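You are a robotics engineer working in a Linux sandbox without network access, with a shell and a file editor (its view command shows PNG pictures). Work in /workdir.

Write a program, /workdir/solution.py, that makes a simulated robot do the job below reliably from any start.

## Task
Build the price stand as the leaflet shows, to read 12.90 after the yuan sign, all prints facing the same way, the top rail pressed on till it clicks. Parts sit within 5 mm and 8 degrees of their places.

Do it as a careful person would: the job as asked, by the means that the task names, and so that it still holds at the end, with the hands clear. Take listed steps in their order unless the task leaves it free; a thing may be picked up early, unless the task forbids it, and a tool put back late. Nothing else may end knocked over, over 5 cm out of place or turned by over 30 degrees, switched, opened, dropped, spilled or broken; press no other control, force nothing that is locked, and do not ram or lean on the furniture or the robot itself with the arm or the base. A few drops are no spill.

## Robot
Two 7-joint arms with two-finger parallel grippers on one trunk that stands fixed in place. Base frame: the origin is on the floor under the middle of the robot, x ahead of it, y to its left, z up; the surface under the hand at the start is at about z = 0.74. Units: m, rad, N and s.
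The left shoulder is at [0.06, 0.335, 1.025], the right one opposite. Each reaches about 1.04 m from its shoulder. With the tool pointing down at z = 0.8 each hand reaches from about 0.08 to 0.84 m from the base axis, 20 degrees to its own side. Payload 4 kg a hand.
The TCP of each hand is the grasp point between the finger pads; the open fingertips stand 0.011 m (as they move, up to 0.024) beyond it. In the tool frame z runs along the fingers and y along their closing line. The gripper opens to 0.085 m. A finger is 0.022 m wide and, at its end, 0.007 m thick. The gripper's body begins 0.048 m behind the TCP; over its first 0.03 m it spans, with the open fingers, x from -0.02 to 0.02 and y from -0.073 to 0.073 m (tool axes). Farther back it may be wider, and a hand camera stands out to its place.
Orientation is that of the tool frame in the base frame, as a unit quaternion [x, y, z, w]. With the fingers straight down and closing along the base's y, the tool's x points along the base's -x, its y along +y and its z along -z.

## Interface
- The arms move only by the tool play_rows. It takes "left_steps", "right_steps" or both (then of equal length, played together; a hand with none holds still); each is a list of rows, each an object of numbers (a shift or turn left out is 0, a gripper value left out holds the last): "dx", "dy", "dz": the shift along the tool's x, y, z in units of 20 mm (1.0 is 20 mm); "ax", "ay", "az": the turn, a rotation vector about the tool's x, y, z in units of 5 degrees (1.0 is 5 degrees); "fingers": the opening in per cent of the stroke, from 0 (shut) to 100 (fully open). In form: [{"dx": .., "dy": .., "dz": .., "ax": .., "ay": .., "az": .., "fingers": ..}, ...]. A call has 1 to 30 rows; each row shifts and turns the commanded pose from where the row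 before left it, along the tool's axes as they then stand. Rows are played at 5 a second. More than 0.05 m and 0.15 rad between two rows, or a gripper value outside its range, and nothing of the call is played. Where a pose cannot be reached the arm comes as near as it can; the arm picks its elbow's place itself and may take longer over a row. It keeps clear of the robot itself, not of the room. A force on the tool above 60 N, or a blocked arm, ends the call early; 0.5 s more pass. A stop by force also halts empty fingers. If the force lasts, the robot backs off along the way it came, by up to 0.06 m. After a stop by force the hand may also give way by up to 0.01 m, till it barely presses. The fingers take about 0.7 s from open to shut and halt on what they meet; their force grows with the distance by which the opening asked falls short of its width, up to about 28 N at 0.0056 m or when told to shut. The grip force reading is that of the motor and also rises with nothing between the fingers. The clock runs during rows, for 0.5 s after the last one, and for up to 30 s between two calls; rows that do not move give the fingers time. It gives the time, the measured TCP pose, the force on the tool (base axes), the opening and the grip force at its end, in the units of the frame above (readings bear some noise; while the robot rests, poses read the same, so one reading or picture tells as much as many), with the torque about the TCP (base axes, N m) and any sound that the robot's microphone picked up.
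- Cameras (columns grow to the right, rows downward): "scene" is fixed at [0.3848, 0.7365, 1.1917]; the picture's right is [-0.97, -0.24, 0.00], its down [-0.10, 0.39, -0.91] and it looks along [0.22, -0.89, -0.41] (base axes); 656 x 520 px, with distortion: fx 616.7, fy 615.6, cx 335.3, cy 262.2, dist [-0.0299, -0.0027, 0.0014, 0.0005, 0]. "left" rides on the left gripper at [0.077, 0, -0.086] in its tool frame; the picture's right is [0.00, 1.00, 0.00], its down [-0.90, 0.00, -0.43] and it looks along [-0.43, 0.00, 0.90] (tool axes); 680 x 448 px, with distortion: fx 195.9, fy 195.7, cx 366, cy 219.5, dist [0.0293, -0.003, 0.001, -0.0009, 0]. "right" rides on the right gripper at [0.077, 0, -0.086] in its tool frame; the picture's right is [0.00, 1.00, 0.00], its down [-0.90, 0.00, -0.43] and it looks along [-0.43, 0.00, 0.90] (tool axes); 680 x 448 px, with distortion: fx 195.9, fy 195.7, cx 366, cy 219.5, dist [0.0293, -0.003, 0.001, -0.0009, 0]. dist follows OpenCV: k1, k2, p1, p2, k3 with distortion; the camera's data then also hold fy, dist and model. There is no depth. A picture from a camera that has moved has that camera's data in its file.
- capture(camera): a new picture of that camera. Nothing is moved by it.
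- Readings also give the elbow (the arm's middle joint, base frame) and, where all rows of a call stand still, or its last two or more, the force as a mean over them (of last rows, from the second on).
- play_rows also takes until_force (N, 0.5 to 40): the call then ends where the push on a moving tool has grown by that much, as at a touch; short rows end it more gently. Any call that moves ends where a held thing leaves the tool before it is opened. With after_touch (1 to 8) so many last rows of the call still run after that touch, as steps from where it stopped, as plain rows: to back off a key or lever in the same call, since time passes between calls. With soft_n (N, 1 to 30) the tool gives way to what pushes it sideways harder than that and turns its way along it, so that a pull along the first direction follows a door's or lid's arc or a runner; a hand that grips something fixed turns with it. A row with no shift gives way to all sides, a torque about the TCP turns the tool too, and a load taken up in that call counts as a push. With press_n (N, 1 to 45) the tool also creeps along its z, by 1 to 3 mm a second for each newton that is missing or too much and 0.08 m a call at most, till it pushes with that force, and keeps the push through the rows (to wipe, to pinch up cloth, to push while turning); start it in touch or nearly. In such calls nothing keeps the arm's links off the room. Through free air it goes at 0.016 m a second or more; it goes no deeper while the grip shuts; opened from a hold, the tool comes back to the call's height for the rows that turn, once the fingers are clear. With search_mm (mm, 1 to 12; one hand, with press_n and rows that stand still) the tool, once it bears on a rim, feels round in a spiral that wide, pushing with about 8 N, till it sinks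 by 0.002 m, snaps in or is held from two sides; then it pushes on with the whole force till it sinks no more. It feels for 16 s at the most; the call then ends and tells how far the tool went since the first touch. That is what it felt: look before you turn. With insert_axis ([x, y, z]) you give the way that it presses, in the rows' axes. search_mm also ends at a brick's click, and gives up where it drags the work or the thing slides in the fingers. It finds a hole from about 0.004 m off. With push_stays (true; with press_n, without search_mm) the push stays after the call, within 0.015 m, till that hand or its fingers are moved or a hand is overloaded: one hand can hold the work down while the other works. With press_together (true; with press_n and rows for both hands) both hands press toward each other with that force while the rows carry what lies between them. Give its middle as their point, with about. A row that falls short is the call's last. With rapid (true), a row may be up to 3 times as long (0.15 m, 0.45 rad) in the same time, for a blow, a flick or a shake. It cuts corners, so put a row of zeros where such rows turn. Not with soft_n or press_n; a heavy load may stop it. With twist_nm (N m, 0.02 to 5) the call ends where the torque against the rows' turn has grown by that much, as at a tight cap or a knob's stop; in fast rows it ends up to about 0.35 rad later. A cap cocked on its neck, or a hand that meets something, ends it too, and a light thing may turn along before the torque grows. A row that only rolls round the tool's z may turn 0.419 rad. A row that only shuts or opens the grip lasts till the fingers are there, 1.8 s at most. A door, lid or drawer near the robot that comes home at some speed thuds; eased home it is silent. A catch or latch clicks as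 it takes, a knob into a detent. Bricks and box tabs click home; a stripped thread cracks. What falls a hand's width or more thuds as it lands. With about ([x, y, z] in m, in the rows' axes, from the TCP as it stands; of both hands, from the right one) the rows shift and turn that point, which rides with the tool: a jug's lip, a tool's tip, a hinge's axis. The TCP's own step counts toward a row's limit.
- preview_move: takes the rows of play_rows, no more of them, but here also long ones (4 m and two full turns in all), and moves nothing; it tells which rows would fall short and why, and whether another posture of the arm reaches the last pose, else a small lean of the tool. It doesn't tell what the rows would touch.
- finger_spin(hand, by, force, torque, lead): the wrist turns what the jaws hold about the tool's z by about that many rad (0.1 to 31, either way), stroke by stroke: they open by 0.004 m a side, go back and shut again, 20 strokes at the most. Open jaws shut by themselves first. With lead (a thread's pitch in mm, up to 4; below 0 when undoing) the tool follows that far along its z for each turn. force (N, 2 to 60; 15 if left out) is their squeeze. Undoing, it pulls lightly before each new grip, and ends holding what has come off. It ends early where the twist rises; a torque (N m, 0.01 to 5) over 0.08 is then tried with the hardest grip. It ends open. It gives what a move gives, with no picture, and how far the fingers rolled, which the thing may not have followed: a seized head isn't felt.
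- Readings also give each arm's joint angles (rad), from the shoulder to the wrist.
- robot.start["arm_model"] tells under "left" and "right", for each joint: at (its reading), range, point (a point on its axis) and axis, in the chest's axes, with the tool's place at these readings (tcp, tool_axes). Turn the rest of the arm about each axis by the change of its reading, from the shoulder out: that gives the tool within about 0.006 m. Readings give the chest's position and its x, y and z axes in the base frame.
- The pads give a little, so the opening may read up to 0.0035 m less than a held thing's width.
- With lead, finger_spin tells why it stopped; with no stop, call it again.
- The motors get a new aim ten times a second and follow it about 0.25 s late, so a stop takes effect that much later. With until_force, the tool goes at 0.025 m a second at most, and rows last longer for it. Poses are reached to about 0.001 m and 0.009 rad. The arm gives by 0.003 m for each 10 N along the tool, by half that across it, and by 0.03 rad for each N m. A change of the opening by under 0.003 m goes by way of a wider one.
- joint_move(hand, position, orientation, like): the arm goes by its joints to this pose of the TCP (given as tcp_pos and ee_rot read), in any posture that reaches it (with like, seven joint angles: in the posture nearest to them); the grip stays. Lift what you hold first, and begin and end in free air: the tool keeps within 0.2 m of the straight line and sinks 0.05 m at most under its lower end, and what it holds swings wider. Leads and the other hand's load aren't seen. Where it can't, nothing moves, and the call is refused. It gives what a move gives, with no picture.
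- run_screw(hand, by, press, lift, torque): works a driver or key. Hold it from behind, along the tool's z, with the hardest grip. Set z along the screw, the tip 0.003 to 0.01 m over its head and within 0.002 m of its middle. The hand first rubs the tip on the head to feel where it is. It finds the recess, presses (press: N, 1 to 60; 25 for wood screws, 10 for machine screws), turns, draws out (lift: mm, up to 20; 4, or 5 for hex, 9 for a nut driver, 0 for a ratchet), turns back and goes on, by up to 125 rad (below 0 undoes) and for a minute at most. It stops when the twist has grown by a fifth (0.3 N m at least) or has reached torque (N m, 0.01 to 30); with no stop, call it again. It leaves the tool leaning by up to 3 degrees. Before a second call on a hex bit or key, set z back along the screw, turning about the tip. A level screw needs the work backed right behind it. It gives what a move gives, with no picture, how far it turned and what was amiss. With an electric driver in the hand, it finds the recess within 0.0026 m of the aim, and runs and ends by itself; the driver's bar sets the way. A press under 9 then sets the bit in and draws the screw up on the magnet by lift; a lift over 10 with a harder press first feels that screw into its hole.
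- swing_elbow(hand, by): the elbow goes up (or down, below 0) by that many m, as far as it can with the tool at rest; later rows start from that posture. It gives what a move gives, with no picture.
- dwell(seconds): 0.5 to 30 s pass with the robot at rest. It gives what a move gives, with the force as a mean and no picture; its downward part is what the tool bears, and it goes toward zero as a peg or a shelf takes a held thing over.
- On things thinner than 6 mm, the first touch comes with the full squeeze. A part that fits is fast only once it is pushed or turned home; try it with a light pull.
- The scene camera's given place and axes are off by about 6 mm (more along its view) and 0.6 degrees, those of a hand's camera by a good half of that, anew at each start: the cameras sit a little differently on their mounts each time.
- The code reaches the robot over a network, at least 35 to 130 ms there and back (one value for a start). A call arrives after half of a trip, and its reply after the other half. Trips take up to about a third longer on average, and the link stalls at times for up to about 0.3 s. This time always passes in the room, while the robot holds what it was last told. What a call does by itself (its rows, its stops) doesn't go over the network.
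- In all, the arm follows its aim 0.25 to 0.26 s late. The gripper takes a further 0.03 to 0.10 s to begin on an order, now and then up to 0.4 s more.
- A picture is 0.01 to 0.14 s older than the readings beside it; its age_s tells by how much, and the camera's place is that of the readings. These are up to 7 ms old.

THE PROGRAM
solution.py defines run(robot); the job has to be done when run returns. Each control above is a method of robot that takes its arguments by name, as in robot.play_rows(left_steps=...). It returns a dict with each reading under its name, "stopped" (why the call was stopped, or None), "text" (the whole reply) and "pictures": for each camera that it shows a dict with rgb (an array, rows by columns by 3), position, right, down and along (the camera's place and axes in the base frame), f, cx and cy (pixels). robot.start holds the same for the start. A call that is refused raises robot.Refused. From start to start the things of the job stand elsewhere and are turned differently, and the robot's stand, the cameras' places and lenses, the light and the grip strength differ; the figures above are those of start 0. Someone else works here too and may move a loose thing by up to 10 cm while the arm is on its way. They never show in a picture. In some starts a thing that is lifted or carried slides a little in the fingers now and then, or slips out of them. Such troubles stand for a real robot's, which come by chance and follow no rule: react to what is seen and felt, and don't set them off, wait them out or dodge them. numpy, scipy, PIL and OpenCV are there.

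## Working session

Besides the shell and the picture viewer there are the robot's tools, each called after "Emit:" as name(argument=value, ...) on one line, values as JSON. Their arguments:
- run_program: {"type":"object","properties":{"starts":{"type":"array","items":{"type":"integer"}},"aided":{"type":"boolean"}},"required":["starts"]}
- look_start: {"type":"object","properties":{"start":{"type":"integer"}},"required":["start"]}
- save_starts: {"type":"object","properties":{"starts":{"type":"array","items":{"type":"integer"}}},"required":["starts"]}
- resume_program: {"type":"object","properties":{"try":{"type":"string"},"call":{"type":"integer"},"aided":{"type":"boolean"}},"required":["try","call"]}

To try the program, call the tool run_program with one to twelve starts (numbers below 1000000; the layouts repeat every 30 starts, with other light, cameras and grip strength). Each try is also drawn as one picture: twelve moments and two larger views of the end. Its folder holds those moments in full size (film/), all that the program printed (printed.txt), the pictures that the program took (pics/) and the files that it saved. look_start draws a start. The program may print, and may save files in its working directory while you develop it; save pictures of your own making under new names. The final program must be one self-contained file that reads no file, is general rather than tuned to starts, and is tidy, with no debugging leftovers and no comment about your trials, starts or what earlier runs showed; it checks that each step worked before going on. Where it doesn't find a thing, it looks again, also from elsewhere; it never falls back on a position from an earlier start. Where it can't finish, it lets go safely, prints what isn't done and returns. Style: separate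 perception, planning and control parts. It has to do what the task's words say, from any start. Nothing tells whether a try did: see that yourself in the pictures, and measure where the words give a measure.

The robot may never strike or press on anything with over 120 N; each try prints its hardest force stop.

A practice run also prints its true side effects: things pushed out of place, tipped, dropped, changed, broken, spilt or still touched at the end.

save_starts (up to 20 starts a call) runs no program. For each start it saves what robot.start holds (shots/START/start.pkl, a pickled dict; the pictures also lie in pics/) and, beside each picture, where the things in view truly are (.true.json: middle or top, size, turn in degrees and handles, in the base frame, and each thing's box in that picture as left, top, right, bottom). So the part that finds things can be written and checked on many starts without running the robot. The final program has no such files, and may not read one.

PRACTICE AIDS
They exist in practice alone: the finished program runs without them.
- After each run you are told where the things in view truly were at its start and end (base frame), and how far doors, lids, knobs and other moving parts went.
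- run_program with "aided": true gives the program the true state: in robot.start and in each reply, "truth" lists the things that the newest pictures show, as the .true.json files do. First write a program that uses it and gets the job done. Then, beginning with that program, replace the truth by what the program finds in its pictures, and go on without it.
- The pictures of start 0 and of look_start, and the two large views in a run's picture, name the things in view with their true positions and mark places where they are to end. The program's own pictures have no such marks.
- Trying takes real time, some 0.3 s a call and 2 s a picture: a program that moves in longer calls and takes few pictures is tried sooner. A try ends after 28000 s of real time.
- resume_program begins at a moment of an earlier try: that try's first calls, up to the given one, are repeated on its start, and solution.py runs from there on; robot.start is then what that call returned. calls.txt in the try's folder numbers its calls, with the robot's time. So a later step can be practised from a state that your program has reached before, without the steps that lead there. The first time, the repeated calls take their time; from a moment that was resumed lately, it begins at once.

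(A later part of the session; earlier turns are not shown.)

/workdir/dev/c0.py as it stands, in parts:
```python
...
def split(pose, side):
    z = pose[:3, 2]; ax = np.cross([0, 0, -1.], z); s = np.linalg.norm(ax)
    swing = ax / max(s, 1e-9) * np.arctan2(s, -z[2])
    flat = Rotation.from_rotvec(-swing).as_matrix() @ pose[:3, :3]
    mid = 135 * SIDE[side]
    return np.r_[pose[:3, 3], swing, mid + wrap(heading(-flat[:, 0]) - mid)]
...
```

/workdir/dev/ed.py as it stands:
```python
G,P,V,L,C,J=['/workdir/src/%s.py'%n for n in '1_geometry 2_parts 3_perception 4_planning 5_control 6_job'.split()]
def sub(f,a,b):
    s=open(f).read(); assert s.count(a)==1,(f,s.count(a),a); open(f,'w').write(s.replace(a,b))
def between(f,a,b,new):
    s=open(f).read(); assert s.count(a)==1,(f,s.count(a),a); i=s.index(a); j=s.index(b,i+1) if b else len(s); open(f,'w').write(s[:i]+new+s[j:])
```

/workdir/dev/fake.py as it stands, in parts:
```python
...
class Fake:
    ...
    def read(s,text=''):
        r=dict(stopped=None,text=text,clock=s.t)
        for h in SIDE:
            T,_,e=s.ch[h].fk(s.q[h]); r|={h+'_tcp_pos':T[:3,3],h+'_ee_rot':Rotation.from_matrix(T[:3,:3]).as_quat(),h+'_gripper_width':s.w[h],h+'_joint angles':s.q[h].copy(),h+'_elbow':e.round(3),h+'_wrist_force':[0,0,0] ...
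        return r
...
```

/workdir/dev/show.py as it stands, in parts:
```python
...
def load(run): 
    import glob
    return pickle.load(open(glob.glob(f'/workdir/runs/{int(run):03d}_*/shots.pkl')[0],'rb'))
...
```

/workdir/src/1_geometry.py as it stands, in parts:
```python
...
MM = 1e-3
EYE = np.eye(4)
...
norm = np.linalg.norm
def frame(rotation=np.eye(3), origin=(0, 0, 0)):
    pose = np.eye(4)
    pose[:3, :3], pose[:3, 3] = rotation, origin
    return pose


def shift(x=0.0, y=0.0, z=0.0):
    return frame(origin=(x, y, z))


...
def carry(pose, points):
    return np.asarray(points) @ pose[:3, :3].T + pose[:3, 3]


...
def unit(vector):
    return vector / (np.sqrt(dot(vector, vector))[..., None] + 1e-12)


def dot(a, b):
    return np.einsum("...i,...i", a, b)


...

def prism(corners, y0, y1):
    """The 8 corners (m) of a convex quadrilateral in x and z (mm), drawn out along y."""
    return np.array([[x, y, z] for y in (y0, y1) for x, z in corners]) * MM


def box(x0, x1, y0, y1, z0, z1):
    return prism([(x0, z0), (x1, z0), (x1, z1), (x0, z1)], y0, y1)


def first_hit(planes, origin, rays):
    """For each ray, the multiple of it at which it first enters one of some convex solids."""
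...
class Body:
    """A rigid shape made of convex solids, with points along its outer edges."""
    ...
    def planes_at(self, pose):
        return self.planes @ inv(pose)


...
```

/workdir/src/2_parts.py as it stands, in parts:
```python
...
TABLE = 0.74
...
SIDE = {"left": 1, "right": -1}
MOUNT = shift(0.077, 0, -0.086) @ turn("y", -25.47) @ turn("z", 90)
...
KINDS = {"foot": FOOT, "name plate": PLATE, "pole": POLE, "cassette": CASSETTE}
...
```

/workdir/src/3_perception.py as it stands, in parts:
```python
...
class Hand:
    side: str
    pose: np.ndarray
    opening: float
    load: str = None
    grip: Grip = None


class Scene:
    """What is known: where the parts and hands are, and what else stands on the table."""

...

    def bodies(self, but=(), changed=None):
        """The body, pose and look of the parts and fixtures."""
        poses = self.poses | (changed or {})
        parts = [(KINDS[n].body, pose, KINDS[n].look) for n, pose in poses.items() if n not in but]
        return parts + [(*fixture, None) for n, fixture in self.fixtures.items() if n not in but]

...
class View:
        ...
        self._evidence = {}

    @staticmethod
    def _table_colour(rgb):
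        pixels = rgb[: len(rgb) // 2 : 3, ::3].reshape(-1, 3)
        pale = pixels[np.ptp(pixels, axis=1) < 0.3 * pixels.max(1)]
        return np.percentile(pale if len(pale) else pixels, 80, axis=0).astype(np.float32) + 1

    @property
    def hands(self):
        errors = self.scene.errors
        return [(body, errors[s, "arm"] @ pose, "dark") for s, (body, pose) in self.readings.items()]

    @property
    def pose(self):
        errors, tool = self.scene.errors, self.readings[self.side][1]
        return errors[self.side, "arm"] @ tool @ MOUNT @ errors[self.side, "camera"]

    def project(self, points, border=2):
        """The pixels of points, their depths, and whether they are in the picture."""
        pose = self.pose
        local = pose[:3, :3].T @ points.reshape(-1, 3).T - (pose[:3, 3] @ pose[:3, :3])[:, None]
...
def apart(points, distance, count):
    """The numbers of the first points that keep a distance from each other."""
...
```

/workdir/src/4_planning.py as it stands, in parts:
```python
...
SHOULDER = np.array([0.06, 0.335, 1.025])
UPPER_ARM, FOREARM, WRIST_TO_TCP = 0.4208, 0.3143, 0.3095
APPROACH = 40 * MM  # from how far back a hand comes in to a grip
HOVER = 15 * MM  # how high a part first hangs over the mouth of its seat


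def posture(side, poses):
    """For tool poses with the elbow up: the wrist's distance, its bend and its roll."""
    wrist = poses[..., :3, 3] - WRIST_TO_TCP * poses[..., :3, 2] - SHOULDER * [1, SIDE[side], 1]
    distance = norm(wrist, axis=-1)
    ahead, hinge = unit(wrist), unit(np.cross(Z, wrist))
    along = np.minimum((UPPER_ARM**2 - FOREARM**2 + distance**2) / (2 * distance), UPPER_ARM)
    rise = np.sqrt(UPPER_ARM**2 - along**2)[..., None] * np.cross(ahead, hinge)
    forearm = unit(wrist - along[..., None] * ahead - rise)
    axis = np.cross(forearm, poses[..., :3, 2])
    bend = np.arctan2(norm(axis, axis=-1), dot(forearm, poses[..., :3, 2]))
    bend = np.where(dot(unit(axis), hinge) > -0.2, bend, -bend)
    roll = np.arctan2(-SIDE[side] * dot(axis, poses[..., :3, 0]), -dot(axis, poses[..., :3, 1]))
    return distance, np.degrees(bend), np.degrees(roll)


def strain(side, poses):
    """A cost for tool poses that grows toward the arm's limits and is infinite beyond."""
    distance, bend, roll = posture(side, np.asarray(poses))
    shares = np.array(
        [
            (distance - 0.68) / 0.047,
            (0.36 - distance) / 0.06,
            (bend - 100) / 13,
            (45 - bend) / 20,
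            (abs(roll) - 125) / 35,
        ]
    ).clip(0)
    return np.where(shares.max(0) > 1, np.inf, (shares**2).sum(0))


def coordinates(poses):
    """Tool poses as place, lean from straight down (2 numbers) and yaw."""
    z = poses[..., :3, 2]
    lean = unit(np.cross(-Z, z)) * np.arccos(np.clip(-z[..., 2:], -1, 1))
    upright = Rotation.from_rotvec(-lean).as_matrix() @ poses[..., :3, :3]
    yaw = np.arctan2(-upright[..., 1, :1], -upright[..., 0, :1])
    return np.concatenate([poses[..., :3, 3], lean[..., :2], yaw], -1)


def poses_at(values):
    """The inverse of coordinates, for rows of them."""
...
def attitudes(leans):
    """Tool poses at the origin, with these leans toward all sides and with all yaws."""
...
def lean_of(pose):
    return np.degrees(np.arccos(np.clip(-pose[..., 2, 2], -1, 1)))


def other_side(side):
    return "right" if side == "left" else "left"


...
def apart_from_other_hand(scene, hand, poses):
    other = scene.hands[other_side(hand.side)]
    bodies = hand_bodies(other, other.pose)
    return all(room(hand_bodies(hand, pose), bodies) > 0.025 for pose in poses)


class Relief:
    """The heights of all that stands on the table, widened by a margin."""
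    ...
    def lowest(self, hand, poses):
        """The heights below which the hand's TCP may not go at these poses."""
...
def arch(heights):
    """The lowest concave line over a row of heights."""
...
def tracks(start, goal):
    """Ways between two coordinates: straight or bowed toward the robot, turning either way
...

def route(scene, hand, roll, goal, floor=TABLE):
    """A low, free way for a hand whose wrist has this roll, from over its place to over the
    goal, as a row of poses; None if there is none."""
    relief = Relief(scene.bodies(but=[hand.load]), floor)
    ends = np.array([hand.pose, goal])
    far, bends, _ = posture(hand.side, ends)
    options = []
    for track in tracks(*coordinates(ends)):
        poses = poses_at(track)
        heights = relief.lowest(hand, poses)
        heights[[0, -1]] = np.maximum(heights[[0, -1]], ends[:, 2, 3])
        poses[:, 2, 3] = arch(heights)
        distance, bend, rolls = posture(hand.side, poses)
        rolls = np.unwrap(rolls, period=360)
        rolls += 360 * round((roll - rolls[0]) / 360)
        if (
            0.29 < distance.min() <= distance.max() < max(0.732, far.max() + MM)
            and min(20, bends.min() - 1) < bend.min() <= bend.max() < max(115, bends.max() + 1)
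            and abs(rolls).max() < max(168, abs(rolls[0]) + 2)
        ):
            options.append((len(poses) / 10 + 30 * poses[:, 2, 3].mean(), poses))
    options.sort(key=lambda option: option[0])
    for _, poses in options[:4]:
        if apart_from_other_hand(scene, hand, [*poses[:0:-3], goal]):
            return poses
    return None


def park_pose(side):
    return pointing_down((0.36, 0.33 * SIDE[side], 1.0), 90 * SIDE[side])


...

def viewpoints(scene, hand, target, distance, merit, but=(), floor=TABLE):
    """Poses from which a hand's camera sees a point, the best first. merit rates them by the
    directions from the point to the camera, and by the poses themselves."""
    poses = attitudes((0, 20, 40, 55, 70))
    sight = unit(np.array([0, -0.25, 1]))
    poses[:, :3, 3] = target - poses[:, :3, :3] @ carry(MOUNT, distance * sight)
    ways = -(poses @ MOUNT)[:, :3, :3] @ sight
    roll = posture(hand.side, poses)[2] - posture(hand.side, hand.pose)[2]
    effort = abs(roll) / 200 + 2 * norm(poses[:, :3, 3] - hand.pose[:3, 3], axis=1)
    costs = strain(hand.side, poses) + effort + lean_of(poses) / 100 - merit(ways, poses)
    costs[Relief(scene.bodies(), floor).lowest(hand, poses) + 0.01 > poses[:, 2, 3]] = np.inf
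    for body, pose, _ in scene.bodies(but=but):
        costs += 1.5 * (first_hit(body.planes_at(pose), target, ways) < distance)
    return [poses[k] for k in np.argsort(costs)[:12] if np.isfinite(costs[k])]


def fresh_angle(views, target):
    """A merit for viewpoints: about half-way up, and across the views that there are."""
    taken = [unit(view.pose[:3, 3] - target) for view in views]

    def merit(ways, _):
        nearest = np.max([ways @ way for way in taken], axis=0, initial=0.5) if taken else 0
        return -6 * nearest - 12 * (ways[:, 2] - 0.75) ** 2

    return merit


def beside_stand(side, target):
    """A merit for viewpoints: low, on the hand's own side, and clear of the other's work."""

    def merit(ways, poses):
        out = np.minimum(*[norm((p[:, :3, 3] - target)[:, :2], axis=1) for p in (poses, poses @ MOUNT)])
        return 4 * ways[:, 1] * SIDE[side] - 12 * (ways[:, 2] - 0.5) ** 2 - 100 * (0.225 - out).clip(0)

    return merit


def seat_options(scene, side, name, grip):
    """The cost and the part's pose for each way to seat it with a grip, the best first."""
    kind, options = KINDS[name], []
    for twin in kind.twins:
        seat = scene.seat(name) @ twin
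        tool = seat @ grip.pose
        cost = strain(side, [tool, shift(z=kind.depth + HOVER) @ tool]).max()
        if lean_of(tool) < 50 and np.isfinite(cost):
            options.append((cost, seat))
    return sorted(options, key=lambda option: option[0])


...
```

```bash
cd /workdir && cut -c1-220 runs/018_start245/log.txt | head -120; python3 - <<'E'
import pickle
S=pickle.load(open('shots/0/start.pkl','rb'))
print(S.keys()); print(S['arm_model']['right']); print(S['arm_model'].keys())
E
```

```text
   0.0  reset left
   3.4  reset right
   6.7  survey  False
  10.8    go left [500. 200. 950.   8. -29.  15.] j67 [40. 90.] plan [  0.39  32.55 100.84] elbow y 0.3309
  12.4    go left [630. 170. 950.   5. -19.  15.] j67 [ 57. 116.] plan [  0.55  48.53 133.54] elbow y 0.3388
  16.6    go left [600. 120. 950.   0.  -0.  90.] j67 [76. 58.] plan [ 0.63 74.94 68.29] elbow y 0.2893
  20.5    go left [520. 200. 950.  -0. -10. 180.] j67 [ 50. -21.] plan [  0.49  49.91 -20.77] elbow y 0.297
  25.0    go left [470.  80. 950. -25.   0.  90.] j67 [46. 70.] plan [ 0.48 51.85 91.84] elbow y 0.3805
  27.5    go left [ 360.  330. 1000.    0.   -0.   90.] j67 [64. 88.] plan [ 0.41 64.37 89.05] elbow y 0.3525
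  31.7    go right [ 500. -200.  950.   -8.  -29.  -15.] j67 [39. 90.] plan [  0.39  32.55 100.84] elbow y -0.3264
  33.3    go right [ 630. -170.  950.   -5.  -19.  -15.] j67 [ 57. 116.] plan [  0.55  48.53 133.54] elbow y -0.3364
  37.3    go right [ 600. -120.  950.   -0.   -0.  -90.] j67 [76. 58.] plan [ 0.63 74.94 68.29] elbow y -0.2895
  41.3    go right [ 520. -200.  950.    0.  -10. -180.] j67 [ 50. -21.] plan [  0.49  49.91 -20.77] elbow y -0.2911
  45.7    go right [470. -80. 950.  25.   0. -90.] j67 [46. 71.] plan [ 0.48 51.85 91.84] elbow y -0.3755
  45.7  way round foot [6, 7, 8, 9] (574.1 -39.0 738.9|-0.1 -0.1 96.8) lead 3.2 sup 0.81
  45.7  way round cassette [6, 7, 8, 9] (740.3 210.2 746.2|0.3 0.4 -90.0) lead 4.0 sup 0.82
  45.7  way round star [6, 7, 8, 9] (697.8 -297.6 746.3|-1.8 -0.2 -90.4) lead 3.6 sup 0.83
  45.7  way round top rail [6, 7, 8, 9] (635.7 208.2 746.7|0.8 -0.1 85.5) lead inf sup 0.88
  45.7  way round name plate [6, 7, 8, 9] (555.2 240.7 746.5|2.3 0.0 -90.2) lead 0.8 sup 0.62
  45.7  way round pole [6, 7, 8, 9] (554.3 119.9 746.0|-0.9 0.3 88.4) lead inf sup 0.49
  45.7  stock [] (0.8 -0.5 1.9|-0.0 -0.0 0.1) (-1.0 -0.8 -1.3|-0.2 -0.2 0.2) (-0.9 0.4 1.7|0.0 -0.0 -0.1) (1.6 -1.7 -1.4|-0.0 -0.1 -0.3)
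  45.7      foot (573.6 -38.5 739.8|-0.0 -0.0 96.7) 0.79 ERR [-2.4 -0.5 -0.2] -0.3
  45.7      cassette (739.9 209.8 746.4|0.4 0.2 -90.1) 0.83 ERR [-0.4 -0.4 -0.1] -0.1
  45.7      tile yuan (546.7 -310.9 746.2|-0.0 -0.0 -90.2) 0.82 ERR [-3.2 -0.9  0.2] -0.2
  45.7      tile 0 (622.8 -191.5 745.7|-0.0 -0.0 -89.5) 0.82 ERR [-2.2 -1.5 -0.3] 0.5
  45.7      tile 1 (698.4 -191.8 745.3|0.5 0.0 -89.0) 0.84 ERR [-1.9 -1.8 -0.7] 1.0
  45.7      tile 2 (622.3 -251.8 745.8|-0.3 -0.0 -89.7) 0.80 ERR [-2.5 -1.8 -0.2] 0.3
  45.7      tile 5 (546.2 -250.9 746.4|-0.7 -0.0 -91.8) 0.69 ERR [-3.4 -0.9  0.4] -1.8
  45.7      tile 7 (622.2 -311.8 745.8|-0.1 0.0 -90.5) 0.83 ERR [-2.8 -1.8 -0.2] -0.5
  45.7      tile 9 (546.4 -191.0 746.4|-0.8 0.0 -89.6) 0.72 ERR [-3.1 -1.   0.4] 0.4
  45.7      star (697.9 -297.4 746.2|-1.5 -0.1 -90.4) 0.86 ERR [-2.1 -2.4  0.3] -0.4
  45.7      top rail (635.6 208.2 746.5|0.9 -0.0 85.5) 0.89 ERR [-1.2 -0.8  0.5] 179.5
  45.7      name plate (553.8 240.6 746.1|0.3 0.0 -90.1) 0.77 ERR [-1.3  0.6  0.1] -0.1
  45.7      pole (553.5 120.1 746.0|-0.2 0.1 87.9) 0.52 ERR [-1.7  0.1  0.5] 177.9
  45.7  do_step  foot
  45.7    take_hold  foot 
  80.2      go right [562. -40. 826.   0.  -0.  97.] j67 [ 60. -99.] plan [   0.59   57.84 -113.73] elbow y -0.1166
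  80.2      confirm foot [10] sup 0.90 moved (-0.0 0.4 0.2|-0.0 -0.0 0.0) ERR [-2.8 -0.6  0. ] -0.3
  80.2      close_on right foot grasp(right w28 o48 (0.0 12.0 46.6|180.0 0.0 180.0))
  86.0        . play_ right {'until_force': 5} [560.9 -38.8 786. ] 0.0486 [-0.3, -0.2, 0.0]  []
  92.7    . play_ right {'until_force': 28} [451.6 -32.7 786.9] 0.0283 [11.0, -1.9, -0.3]  []
  92.7    let_go right 0.020
  95.3    study  foot (464.1 -32.5 740.3|-0.6 0.5 97.1)
  97.6      go right [481. -48. 896.  20.  -0.  60.] j67 [  52. -112.] plan [   0.49   45.48 -125.57] elbow y -0.1972
 105.3      go right [350.  14. 815. -28. -48. 180.] j67 [  58. -115.] plan [   0.48   67.84 -123.16] elbow y 0.0118
 109.4      go right [ 474.  -26.  898.  -10.   17. -150.] j67 [ 90. -12.] plan [ 0.64 90.64 -5.25] elbow y -0.1794
 109.4      way round foot [11, 12, 13] (462.9 -33.6 740.3|-0.6 0.5 97.1) lead 0.5 sup 0.64
 109.4  do_step  name plate
 109.4    take_hold  name plate
 113.5      . play_ right {} [ 439.1 -200.   937.9] 0.0848 [0.1, 3.3, 3.5]  ['the right upper arm leant on something, up to 179 N', 'stopped in row 11 (right hand): the arm was blocked (upper arm on something outside); t
 113.5      go FAILED right (449.8 -248.9 931.8|-112.8 -28.0 11.2) at (439.1 -200.0 937.9|-124.7 -26.3 21.7) [-0.871, 0.86, -0.859, 1.894, -0.487, 0.944, 1.114]
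 113.5      SETBACK the right arm was stopped: stopped in row 11 (right hand): the arm was blocked (upper arm on something outside); the commanded pose is now the measured one
 115.0    . dwell right {} [ 439.4 -199.8  937.6] 0.0848 [0.4, -0.8, 0.0]  ['the right upper arm leant on something, up to 42 N']
 115.0    reset right
 116.2      . play_ right {} [ 439.7 -201.9  979.4] 0.0854 [0.3, -0.6, 0.0]  ['the right upper arm leant on something, up to 13 N']
 118.7    take_hold  name plate
 123.2      . swing right {} [ 422.6 -273.1  952.6] 0.0848 [0.3, 0.3, -0.2] [0.234, -0.439, 1.3908] ['right hand out of reach, approached as far as the arm can: row 1']
 125.6      . swing right {} [ 450.3 -250.2  931.1] 0.0848 [0.8, 0.6, 0.2] [0.3136, -0.5038, 1.3147] ['right hand out of reach, approached as far as the arm can: row 1']
 125.6      go right [ 450. -249.  932.   70.    0. -150.] j67 [80. 94.] plan [ 0.44 83.54 96.71] elbow y -0.5038
 131.7      go left [553. 241. 825.   0.  -0. -90.] j67 [ 47. -95.] plan [   0.51   46.97 -100.84] elbow y 0.2633
 131.7      confirm name plate [14] sup 0.89 moved (-0.3 -0.4 0.0|-0.0 -0.0 -0.1) ERR [-1.7  0.9  0.1] -0.3
 131.7      close_on left name plate grasp(left w4 o24 (0.0 0.0 39.3|180.0 0.0 180.0))
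 135.7        . play_ left {'until_force': 5} [553.1 240.7 785.1] 0.0237 [0.8, -0.4, -0.2]  []
 138.4    load name plate [15] sup 0.79 slid (0.4 -0.1 -2.8|-0.4 2.1 -0.3) ERR [-1.9 -0.4 -2.5] -0.5 off seat 
 138.4    insert  left
 146.2      go left [504. -30. 828.   2.   0.  97.] j67 [64. 21.] plan [ 0.59 58.86 41.8 ] elbow y 0.214
 146.2      confirm foot [16, 17] sup 0.85 moved (0.9 -1.3 0.3|-0.0 -0.0 -0.0) ERR [-2.2  0.7  0.6] 0.1
 146.2      load name plate [16, 17] sup 0.68 slid (-0.3 -0.1 3.3|-0.2 -3.1 -0.2) ERR [-1.  -0.4  0.5] -0.0 off seat (-1.6 1.3 32.4|0.1 -2.6 -0.1)
 149.7      confirm foot [18, 19] sup 0.87 moved (0.0 0.2 0.2|-0.0 -0.0 -0.0) ERR [-2.4  0.7  0.8] 0.1
 149.7      load name plate [18, 19] sup 0.76 slid (-0.3 -0.1 1.1|-0.1 1.1 -0.1) ERR [-1.  -0.5  1.7] -0.9 off seat (0.1 -0.1 12.5|-0.2 1.2 0.1)
 150.8      confirm foot [20, 21] sup 0.86 moved (-0.2 0.1 0.0|-0.0 -0.0 0.0) ERR [-2.5  0.5  0.8] 0.1
 150.8      load name plate [20, 21] sup 0.74 slid (-0.2 -0.1 -0.1|-0.1 0.2 -0.0) ERR [-1.  -0.6  1.6] -0.9 off seat (-0.5 -0.2 11.3|-0.4 0.2 -0.0)
 152.7      . play_ left {'until_force': 4} [506.5 -26.6 804.7] 0.0041 [2.9, -0.3, -0.7]  []
 171.0      . play_ left {'press_n': 5.0, 'search_mm': 4} [506.5 -27.2 797. ] 0.0045 [0.8, 0.2, 3.5]  ['the left tool went since the first touch: [0.0, 0.0003, -0.0009]']
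 173.6      . play_ left {'press_n': 5.0} [506.5 -27.2 797. ] 0.0045 [0.1, -0.1, 4.9]  []
 173.6      load name plate [22, 23] sup 0.57 slid (-0.4 -0.0 0.5|0.3 -0.9 -1.5) ERR [-0.9 -0.9  2.1] -1.0 off seat (-0.6 -2.2 0.8|-0.8 -1.1 -0.1)
 173.6      let_go left
 176.7      confirm name plate [24, 25] sup 0.77 moved (0.7 -0.3 -0.7|0.6 0.1 0.2) ERR [-0.4 -0.1  1.4] 0.2
 176.7    tamp  name plate 15.000
 178.4      go left [507. -27. 840.   0.   0.  97.] j67 [63. 22.] plan [ 0.59 58.67 43.82] elbow y 0.2175
 181.5      . play_ left {'until_force': 3} [507.2 -27.  820.6] 0.0002 [0.6, 0.4, 0.3]  []
 185.0      . play_ left {'press_n': 15.0} [510.6 -27.4 819.5] 0.0002 [0.2, 3.3, 15.0]  []
 186.2      confirm name plate [26, 27] sup 0.80 moved (-0.3 -2.0 -0.2|1.4 -0.3 0.1) ERR [ 0.1 -0.2  1.1] 0.3
 186.2    take_hold  name plate
 188.0      go left [511. -28. 838.   1.   1.  97.] j67 [64. 24.] plan [ 0.6  60.54 43.75] elbow y 0.2138
 188.0      confirm name plate [28] sup 0.79 moved (-0.2 -0.2 0.0|0.0 -0.0 -0.1) ERR [ 0.4 -0.3  1.1] 0.1
 188.0      close_on left name plate grasp(left w4 o24 (0.0 0.0 39.3|180.0 0.0 180.0))
 194.9        . play_ left {'until_force': 5} [511.  -27.2 798.7] 0.0242 [0.0, -0.2, -0.9]  []
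 197.4    load name plate [29] sup 0.77 slid (-0.7 0.2 3.0|-0.2 0.1 -0.9) ERR [-1.2 -1.1  4.6] -0.5 off seat 
 197.4    insert  left
 199.3      go left [505. -26. 824.  -0.  -0.  98.] j67 [60. 23.] plan [ 0.58 55.26 42.89] elbow y 0.2154
 199.3      confirm foot [30, 31] sup 0.87 moved (0.4 -0.1 -0.1|-0.0 -0.0 -0.1) ERR [-2.4  0.9  0.8] 0.0
 199.3      load name plate [30, 31] sup 0.73 slid (0.6 -0.3 -0.2|-0.2 -2.9 0.3) ERR [-0.5 -1.5  3.7] -0.7 off seat (-0.0 -0.5 28.5|0.2 -2.9 0.2)
 204.8      confirm foot [32, 33] sup 0.86 moved (-0.2 -0.2 0.2|-0.0 -0.0 0.1) ERR [-2.3  0.7  0.9] 0.1
 204.8      load name plate [32, 33] sup 0.64 slid (-0.7 -0.4 -1.7|-0.7 3.6 -0.4) ERR [-0.8 -0.3  2.2] -0.5 off seat (-0.6 -1.3 8.9|-0.8 3.5 -0.6)
 210.0      confirm foot [34, 35] sup 0.88 moved (0.4 1.1 -0.2|-0.0 -0.0 0.3) ERR [-2.4 -0.1  0.7] -0.6
 210.0      load name plate [34, 35] sup 0.71 slid (0.8 0.4 -0.9|-0.0 -0.9 -0.1) ERR [-0.6  0.5  1.4] -0.9 off seat (0.0 -1.5 10.3|-0.2 -0.7 -0.3)
 212.1      confirm foot [36, 37] sup 0.87 moved (-0.1 -0.6 0.2|-0.0 -0.0 -0.0) ERR [-1.8 -0.1  0.9] -0.6
 212.1      load name plate [36, 37] sup 0.71 slid (-0.2 -0.3 -0.2|0.2 -0.9 0.3) ERR [-0.5 -0.   0.8] -1.1 off seat (-0.2 0.2 10.4|0.3 -1.0 0.5)
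 216.0      . play_ left {'until_force': 4} [506.1 -25.1 803.3] 0.0041 [2.9, -1.2, -0.7]  []
 218.6      . play_ left {'press_n': 5.0} [506.3 -26.1 799.1] 0.0041 [2.3, -0.5, 3.3]  []
 218.6      load name plate [38, 39] sup 0.57 slid (-3.5 -0.0 -1.5|-0.2 5.5 -0.2) ERR [-0.3 -2.5 -0.9] -1.1 off seat (-3.5 -1.9 -1.2|-0.5 4.3 -0.5)
 218.6      let_go left
 221.4      confirm name plate [40, 41] sup 0.66 moved (0.1 -0.1 -1.0|0.1 -0.1 0.3) ERR [-0.2 -2.5 -0.9] -0.8
 221.4    tamp  name plate 25.000
 223.2      go left [506. -27. 837.   0.   0.  97.] j67 [63. 23.] plan [ 0.59 58.25 43.77] elbow y 0.2169
 229.2      . play_ left {'until_force': 3} [506.  -27.9 820.5] 0.0001 [0.1, 0.5, 0.9]  []
 232.8      . play_ left {'press_n': 25.0} [510.8 -28.  819.3] 0.0001 [0.6, 5.6, 23.9]  []
 234.0      SETBACK the left arm fell short
 235.5    reset left
 241.5    tamp  name plate 30.000
 244.7      go left [506. -27. 839.   0.   0.  97.] j67 [61. 32.] plan [ 0.59 58.5  43.77] elbow y 0.1899
 250.0      . play_ left {'until_force': 3} [506.3 -27.1 820.6] 0.0001 [-0.9, 0.7, 0.2]  []
 253.6      . play_ left {'press_n': 30.0} [512.  -26.9 818.9] 0.0001 [-0.1, 5.6, 30.1]  []
 254.8      SETBACK the left arm fell short
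 256.3    reset left
 261.9    tamp  name plate 35.000
 265.1      go left [506. -27. 839.   0.   0.  97.] j67 [60. 31.] plan [ 0.59 58.45 43.77] elbow y 0.1923
 268.4      . play_ left {'until_force': 3} [506.9 -27.4 820.5] 0.0001 [-0.3, 0.9, 0.6]  []
 271.9      . play_ left {'press_n': 35.0} [513.2 -27.1 818.7] 0.0001 [-0.8, 7.1, 36.1]  []
dict_keys(['stopped', 'text', 'clock', 'left_tcp_pos', 'left_ee_rot', 'left_wrist_force', 'left_wrist_torque', 'left_gripper_width', 'left_finger_force', 'left_joint angles', 'left_elbow', 'right_tcp_pos', 'right_ee_rot', 'right_wrist_force', 'right_wrist_torque', 'right_gripper_width', 'right_finger_force', 'right_joint angles', 'right_elbow', 'chest position', 'chest axes', 'pictures', 'arm_model'])
{'at': [-0.49585, 0.52709, -1.1486, 1.43379, 0.47927, 1.48336, 2.50088], 'range': [[-3.05433, 3.05433], [-2.19911, 2.19911], [-3.05433, 3.05433], [0.03491, 2.53073], [-3.05433, 3.05433], [-2.04204, 2.04204], [-3.05433, 3.05433]], 'point': [[0.06, -0.33, -0.1284], [0.0574, -0.3347, 0.0], [0.1475, -0.3907, 0.1818], [0.2374, -0.4364, 0.3666], [0.4007, -0.3076, 0.3516], [0.4853, -0.2444, 0.3425], [0.4854, -0.2442, 0.175]], 'axis': [[0.0, 0.0, 1.0], [0.4758, 0.8795, 0.0], [-0.4424, 0.2393, -0.8643], [-0.4985, 0.7355, 0.4588], [-0.799, -0.5952, 0.0861], [-0.5974, 0.8019, -0.0006], [-0.0014, -0.0003, 1.0]], 'slides': [False, False, False, False, False, False, False], 'tcp': [0.4856, -0.2442, 0.033], 'tool_axes': [[-1.0, 0.0003, -0.0014], [0.0003, 1.0, 0.0003], [0.0014, 0.0003, -1.0]]}
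dict_keys(['left', 'right'])
```

```bash
cd /workdir && python3 - <<'E'
exec(open('/workdir/dev/ed.py').read())
# ---- geometry: the chain
sub(G,'''def prism(corners''','''def nearest_rotation(axes):
    left, _, right = np.linalg.svd(np.transpose(axes))
    return left @ right


class Chain:
    """An arm's joints, after the robot's own description of them."""

    ELBOW, WRIST = 3, 5

    def __init__(self, model, chest):
        self.zero, self.limits = np.array(model["at"]), np.array(model["range"]).T
        self.axes = unit(np.array(model["axis"]) @ chest[:3, :3].T)
        self.points = carry(chest, model["point"])
        self.tool = chest @ frame(nearest_rotation(model["tool_axes"]), model["tcp"])

    def forward(self, angles):
        """The tool's pose, and the places and the axes of the joints."""
        turns = Rotation.from_rotvec(self.axes * (angles - self.zero)[:, None]).as_matrix()
        pose, joints = EYE, []
        for point, axis, turned in zip(self.points, self.axes, turns):
            joints.append((carry(pose, point), pose[:3, :3] @ axis))
            pose = pose @ frame(turned, point - turned @ point)
        return pose @ self.tool, *np.swapaxes(joints, 0, 1)

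    def trace(self, angles, poses):
        """Yields the joints' angles and places as the tool follows a row of poses with the
        least motion of the joints."""
        for goal in poses:
            tool, places, axes = self.forward(angles)
            slope = np.c_[np.cross(axes, tool[:3, 3] - places), axes]
            way = np.r_[(goal - tool)[:3, 3], np.cross(tool[:3, :3].T, goal[:3, :3].T).sum(0) / 2]
            angles = angles + slope @ np.linalg.solve(slope.T @ slope + 1e-5 * np.eye(6), way)
            yield angles, places


def prism(corners''')
sub(V,'''    grip: Grip = None

''','''    grip: Grip = None
    chain: Chain = None
    angles: np.ndarray = None

''')
# ---- planning
between(L,'def posture(side','def strain(','''def elbow_and_wrist(side, poses):
    """Their places, seen from the shoulder, for tool poses with the elbow at its highest."""
    wrist = poses[..., :3, 3] - WRIST_TO_TCP * poses[..., :3, 2] - SHOULDER * [1, SIDE[side], 1]
    distance, ahead = norm(wrist, axis=-1, keepdims=True), unit(wrist)
    along = np.minimum((UPPER_ARM**2 - FOREARM**2 + distance**2) / (2 * distance), UPPER_ARM)
    upward = unit(Z - ahead * ahead[..., 2:])
    return along * ahead + np.sqrt(UPPER_ARM**2 - along**2) * upward, wrist


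def posture(side, poses):
    """For tool poses with the elbow up: the wrist's distance, its bend and its roll."""
    elbow, wrist = elbow_and_wrist(side, poses)
    forearm, hinge = unit(wrist - elbow), unit(np.cross(Z, wrist))
    axis = np.cross(forearm, poses[..., :3, 2])
    bend = np.arctan2(norm(axis, axis=-1), dot(forearm, poses[..., :3, 2]))
    bend = np.where(dot(unit(axis), hinge) > -0.2, bend, -bend)
    roll = np.arctan2(-SIDE[side] * dot(axis, poses[..., :3, 0]), -dot(axis, poses[..., :3, 1]))
    return norm(wrist, axis=-1), np.degrees(bend), np.degrees(roll)


''')
between(L,'def strain(','def coordinates(','''def strain(side, poses):
    """A cost for tool poses that grows toward the arm's limits and is infinite beyond."""
    poses = np.asarray(poses)
    distance, bend, roll = posture(side, poses)
    outward = -elbow_and_wrist(side, poses)[1][..., 1] * (side == "right")
    shares = np.array(
        [
            (distance - 0.68) / 0.047,
            (0.36 - distance) / 0.06,
            (bend - 100) / 13,
            (45 - bend) / 20,
            (abs(roll) - 125) / 35,
            (outward - 0.04) / 0.1,
        ]
    ).clip(0)
    return np.where(shares.max(0) > 1, np.inf, (shares**2).sum(0))


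''')
between(L,'def route(scene','def park_pose(','''def forearm_points(places):
    return np.linspace(places[Chain.ELBOW], places[Chain.WRIST], 5)


def arm_can_follow(scene, hand, poses):
    """Whether the joints stay in their ranges, and the arm off the wall and the other arm."""
    other = scene.hands[other_side(hand.side)]
    theirs = forearm_points(other.chain.forward(other.angles)[1])
    wall, bench = scene.fixtures.get("wall", (None, None))
    wall_y = carry(bench, wall.high)[1] if wall else -SHOULDER[1] - 0.24
    low, high = hand.chain.limits
    least = None
    for angles, places in hand.chain.trace(hand.angles, poses):
        mine = forearm_points(places)
        margins = np.r_[
            np.minimum(angles - low, high - angles) - 0.05,
            angles[Chain.ELBOW] - 0.2,
            mine[[0, -1], 1] - wall_y - [0.12, 0.09],
            norm(mine[:, None] - theirs, axis=2).min() - 0.13,
        ]
        least = np.minimum(margins - 0.01, 0) if least is None else least
        if (margins < least).any():
            return False
    return True


def route(scene, hand, goal):
    """A low, free way for a hand from over its place to over the goal, as a row of poses;
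    None if there is none."""
    relief = Relief(scene.bodies(but=[hand.load]), scene.floor)
    ends, options = np.array([hand.pose, goal]), []
    for track in tracks(*coordinates(ends)):
        poses = poses_at(track)
        heights = relief.lowest(hand, poses)
        heights[[0, -1]] = np.maximum(heights[[0, -1]], ends[:, 2, 3])
        poses[:, 2, 3] = arch(heights)
        options.append((len(poses) / 10 + 30 * poses[:, 2, 3].mean(), poses))
    for _, poses in sorted(options, key=lambda option: option[0]):
        whole = np.r_[np.linspace(hand.pose, poses[0], 4), poses, np.linspace(poses[-1], goal, 4)]
        if arm_can_follow(scene, hand, whole):
            if apart_from_other_hand(scene, hand, [goal, *poses[:0:-3]]):
                return poses
    return None


''')
between(L,'def viewpoints(','def fresh_angle(','''def viewpoints(scene, hand, target, distance, merit, but=(), zones=()):
    """Poses outside some zones from which a hand's camera sees a point, the best first.
    merit rates them by the directions from the point to the camera."""
    turns = attitudes((0, 15, 30, 42))
    sights = unit(np.array([[0, -0.25, 1], [0.65, -0.25, 1], [-0.65, -0.25, 1]]))
    poses = np.concatenate([turns @ shift(*-carry(MOUNT, distance * sight)) for sight in sights])
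    poses[:, :3, 3] += target
    ways = unit((poses @ MOUNT)[:, :3, 3] - target)
    roll = posture(hand.side, poses)[2] - posture(hand.side, hand.pose)[2]
    effort = abs(roll) / 200 + 2 * norm(poses[:, :3, 3] - hand.pose[:3, 3], axis=1)
    costs = strain(hand.side, poses) + effort + lean_of(poses) / 60 - merit(ways)
    relief = Relief(scene.bodies() + [(*zone, None) for zone in zones], scene.floor)
    costs[relief.lowest(replace(hand, opening=0), poses) + 0.01 > poses[:, 2, 3]] = np.inf
    for body, pose, _ in scene.bodies(but=but):
        costs += 1.5 * (first_hit(body.planes_at(pose), target, ways) < distance)
    order = np.argsort(costs)[: np.isfinite(costs).sum()]
    return poses[order[apart(poses[order, :3, 3], 0.04, 8)]]


''')
sub(L,'''    def merit(ways, _):
        nearest = np.max([ways @ way for way in taken], axis=0, initial=0.5) if taken else 0
''','''    def merit(ways):
        nearest = np.max([ways @ way for way in taken], axis=0, initial=0.5) if taken else 0
''')
between(L,'def beside_stand(','def seat_options(','''def watch_posts(scene, hand):
    """Poses on its own side from which a hand sees the stand while the other works on it."""
    foot = scene.poses["foot"]

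    def merit(ways):
        facing = abs(ways @ foot[:3, 1])
        return 4 * ways[:, 1] * SIDE[hand.side] + 3 * facing - 12 * (ways[:, 2] - 0.5) ** 2

    return viewpoints(scene, hand, carry(foot, 0.11 * Z), 0.29, merit, KINDS, [(WORK_ROOM, foot)])


''')
sub(L,'''HOVER = 15 * MM  # how high a part first hangs over the mouth of its seat
''','''HOVER = 15 * MM  # how high a part first hangs over the mouth of its seat
WORK_ROOM = Body([box(-190, 190, -125, 100, 0, 900)], 50 * MM)  # of a hand over the foot
''')
sub(V,'''    def bodies(self, but=(), changed=None):''','''    @property
    def floor(self):
        """The height under which there may be things that aren't known."""
        return TABLE if len(self.poses) == len(KINDS) else TABLE + 0.1

    def bodies(self, but=(), changed=None):''')
E
python3 - <<'E'
import pickle,glob,numpy as np
for f in sorted(glob.glob('/workdir/shots/*/start.pkl'))[:30]:
    S=pickle.load(open(f,'rb')); print(f.split('/')[3],S['chest position'],np.round(S['chest axes'],3)[0],end=' | ')
E
```

```text
0 [-0.0001, 0.0001, 1.0247] [1. 0. 0.] | 1 [0.0002, 0.0, 1.0248] [1. 0. 0.] | 10 [-0.0001, -0.0, 1.0249] [1. 0. 0.] | 11 [0.0001, 0.0001, 1.0249] [1. 0. 0.] | 12 [0.0001, 0.0002, 1.0249] [1. 0. 0.] | 13 [0.0, 0.0001, 1.0247] [1. 0. 0.] | 14 [-0.0, 0.0002, 1.0248] [1. 0. 0.] | 15 [0.0, 0.0001, 1.0248] [1. 0. 0.] | 16 [-0.0002, -0.0001, 1.0249] [1. 0. 0.] | 17 [0.0001, -0.0001, 1.0247] [1. 0. 0.] | 18 [0.0001, 0.0, 1.0249] [1. 0. 0.] | 19 [0.0001, -0.0, 1.0247] [1. 0. 0.] | 2 [-0.0001, 0.0, 1.0248] [1. 0. 0.] | 20 [-0.0001, 0.0, 1.0249] [1. 0. 0.] | 21 [0.0001, 0.0001, 1.0248] [1. 0. 0.] | 22 [0.0, 0.0001, 1.0248] [1. 0. 0.] | 23 [0.0001, 0.0, 1.0248] [1. 0. 0.] | 24 [-0.0002, 0.0002, 1.0247] [1. 0. 0.] | 25 [-0.0001, -0.0, 1.0248] [1. 0.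 0.] | 26 [-0.0001, 0.0, 1.0247] [1. 0. 0.] | 27 [-0.0001, -0.0001, 1.0248] [1. 0. 0.] | 28 [-0.0001, -0.0, 1.0247] [1. 0. 0.] | 29 [0.0001, 0.0001, 1.0248] [1. 0. 0.] | 3 [0.0, 0.0002, 1.0249] [1. 0. 0.] | 4 [-0.0001, 0.0002, 1.0249] [1. 0. 0.] | 5 [-0.0001, -0.0, 1.0247] [1. 0. 0.] | 6 [0.0001, -0.0, 1.0249] [1. 0. 0.] | 7 [-0.0001, 0.0001, 1.0247] [1. 0. 0.] | 8 [0.0001, 0.0001, 1.0248] [1. 0. 0.] | 9 [0.0, -0.0, 1.0247] [1. 0. 0.] | 
```

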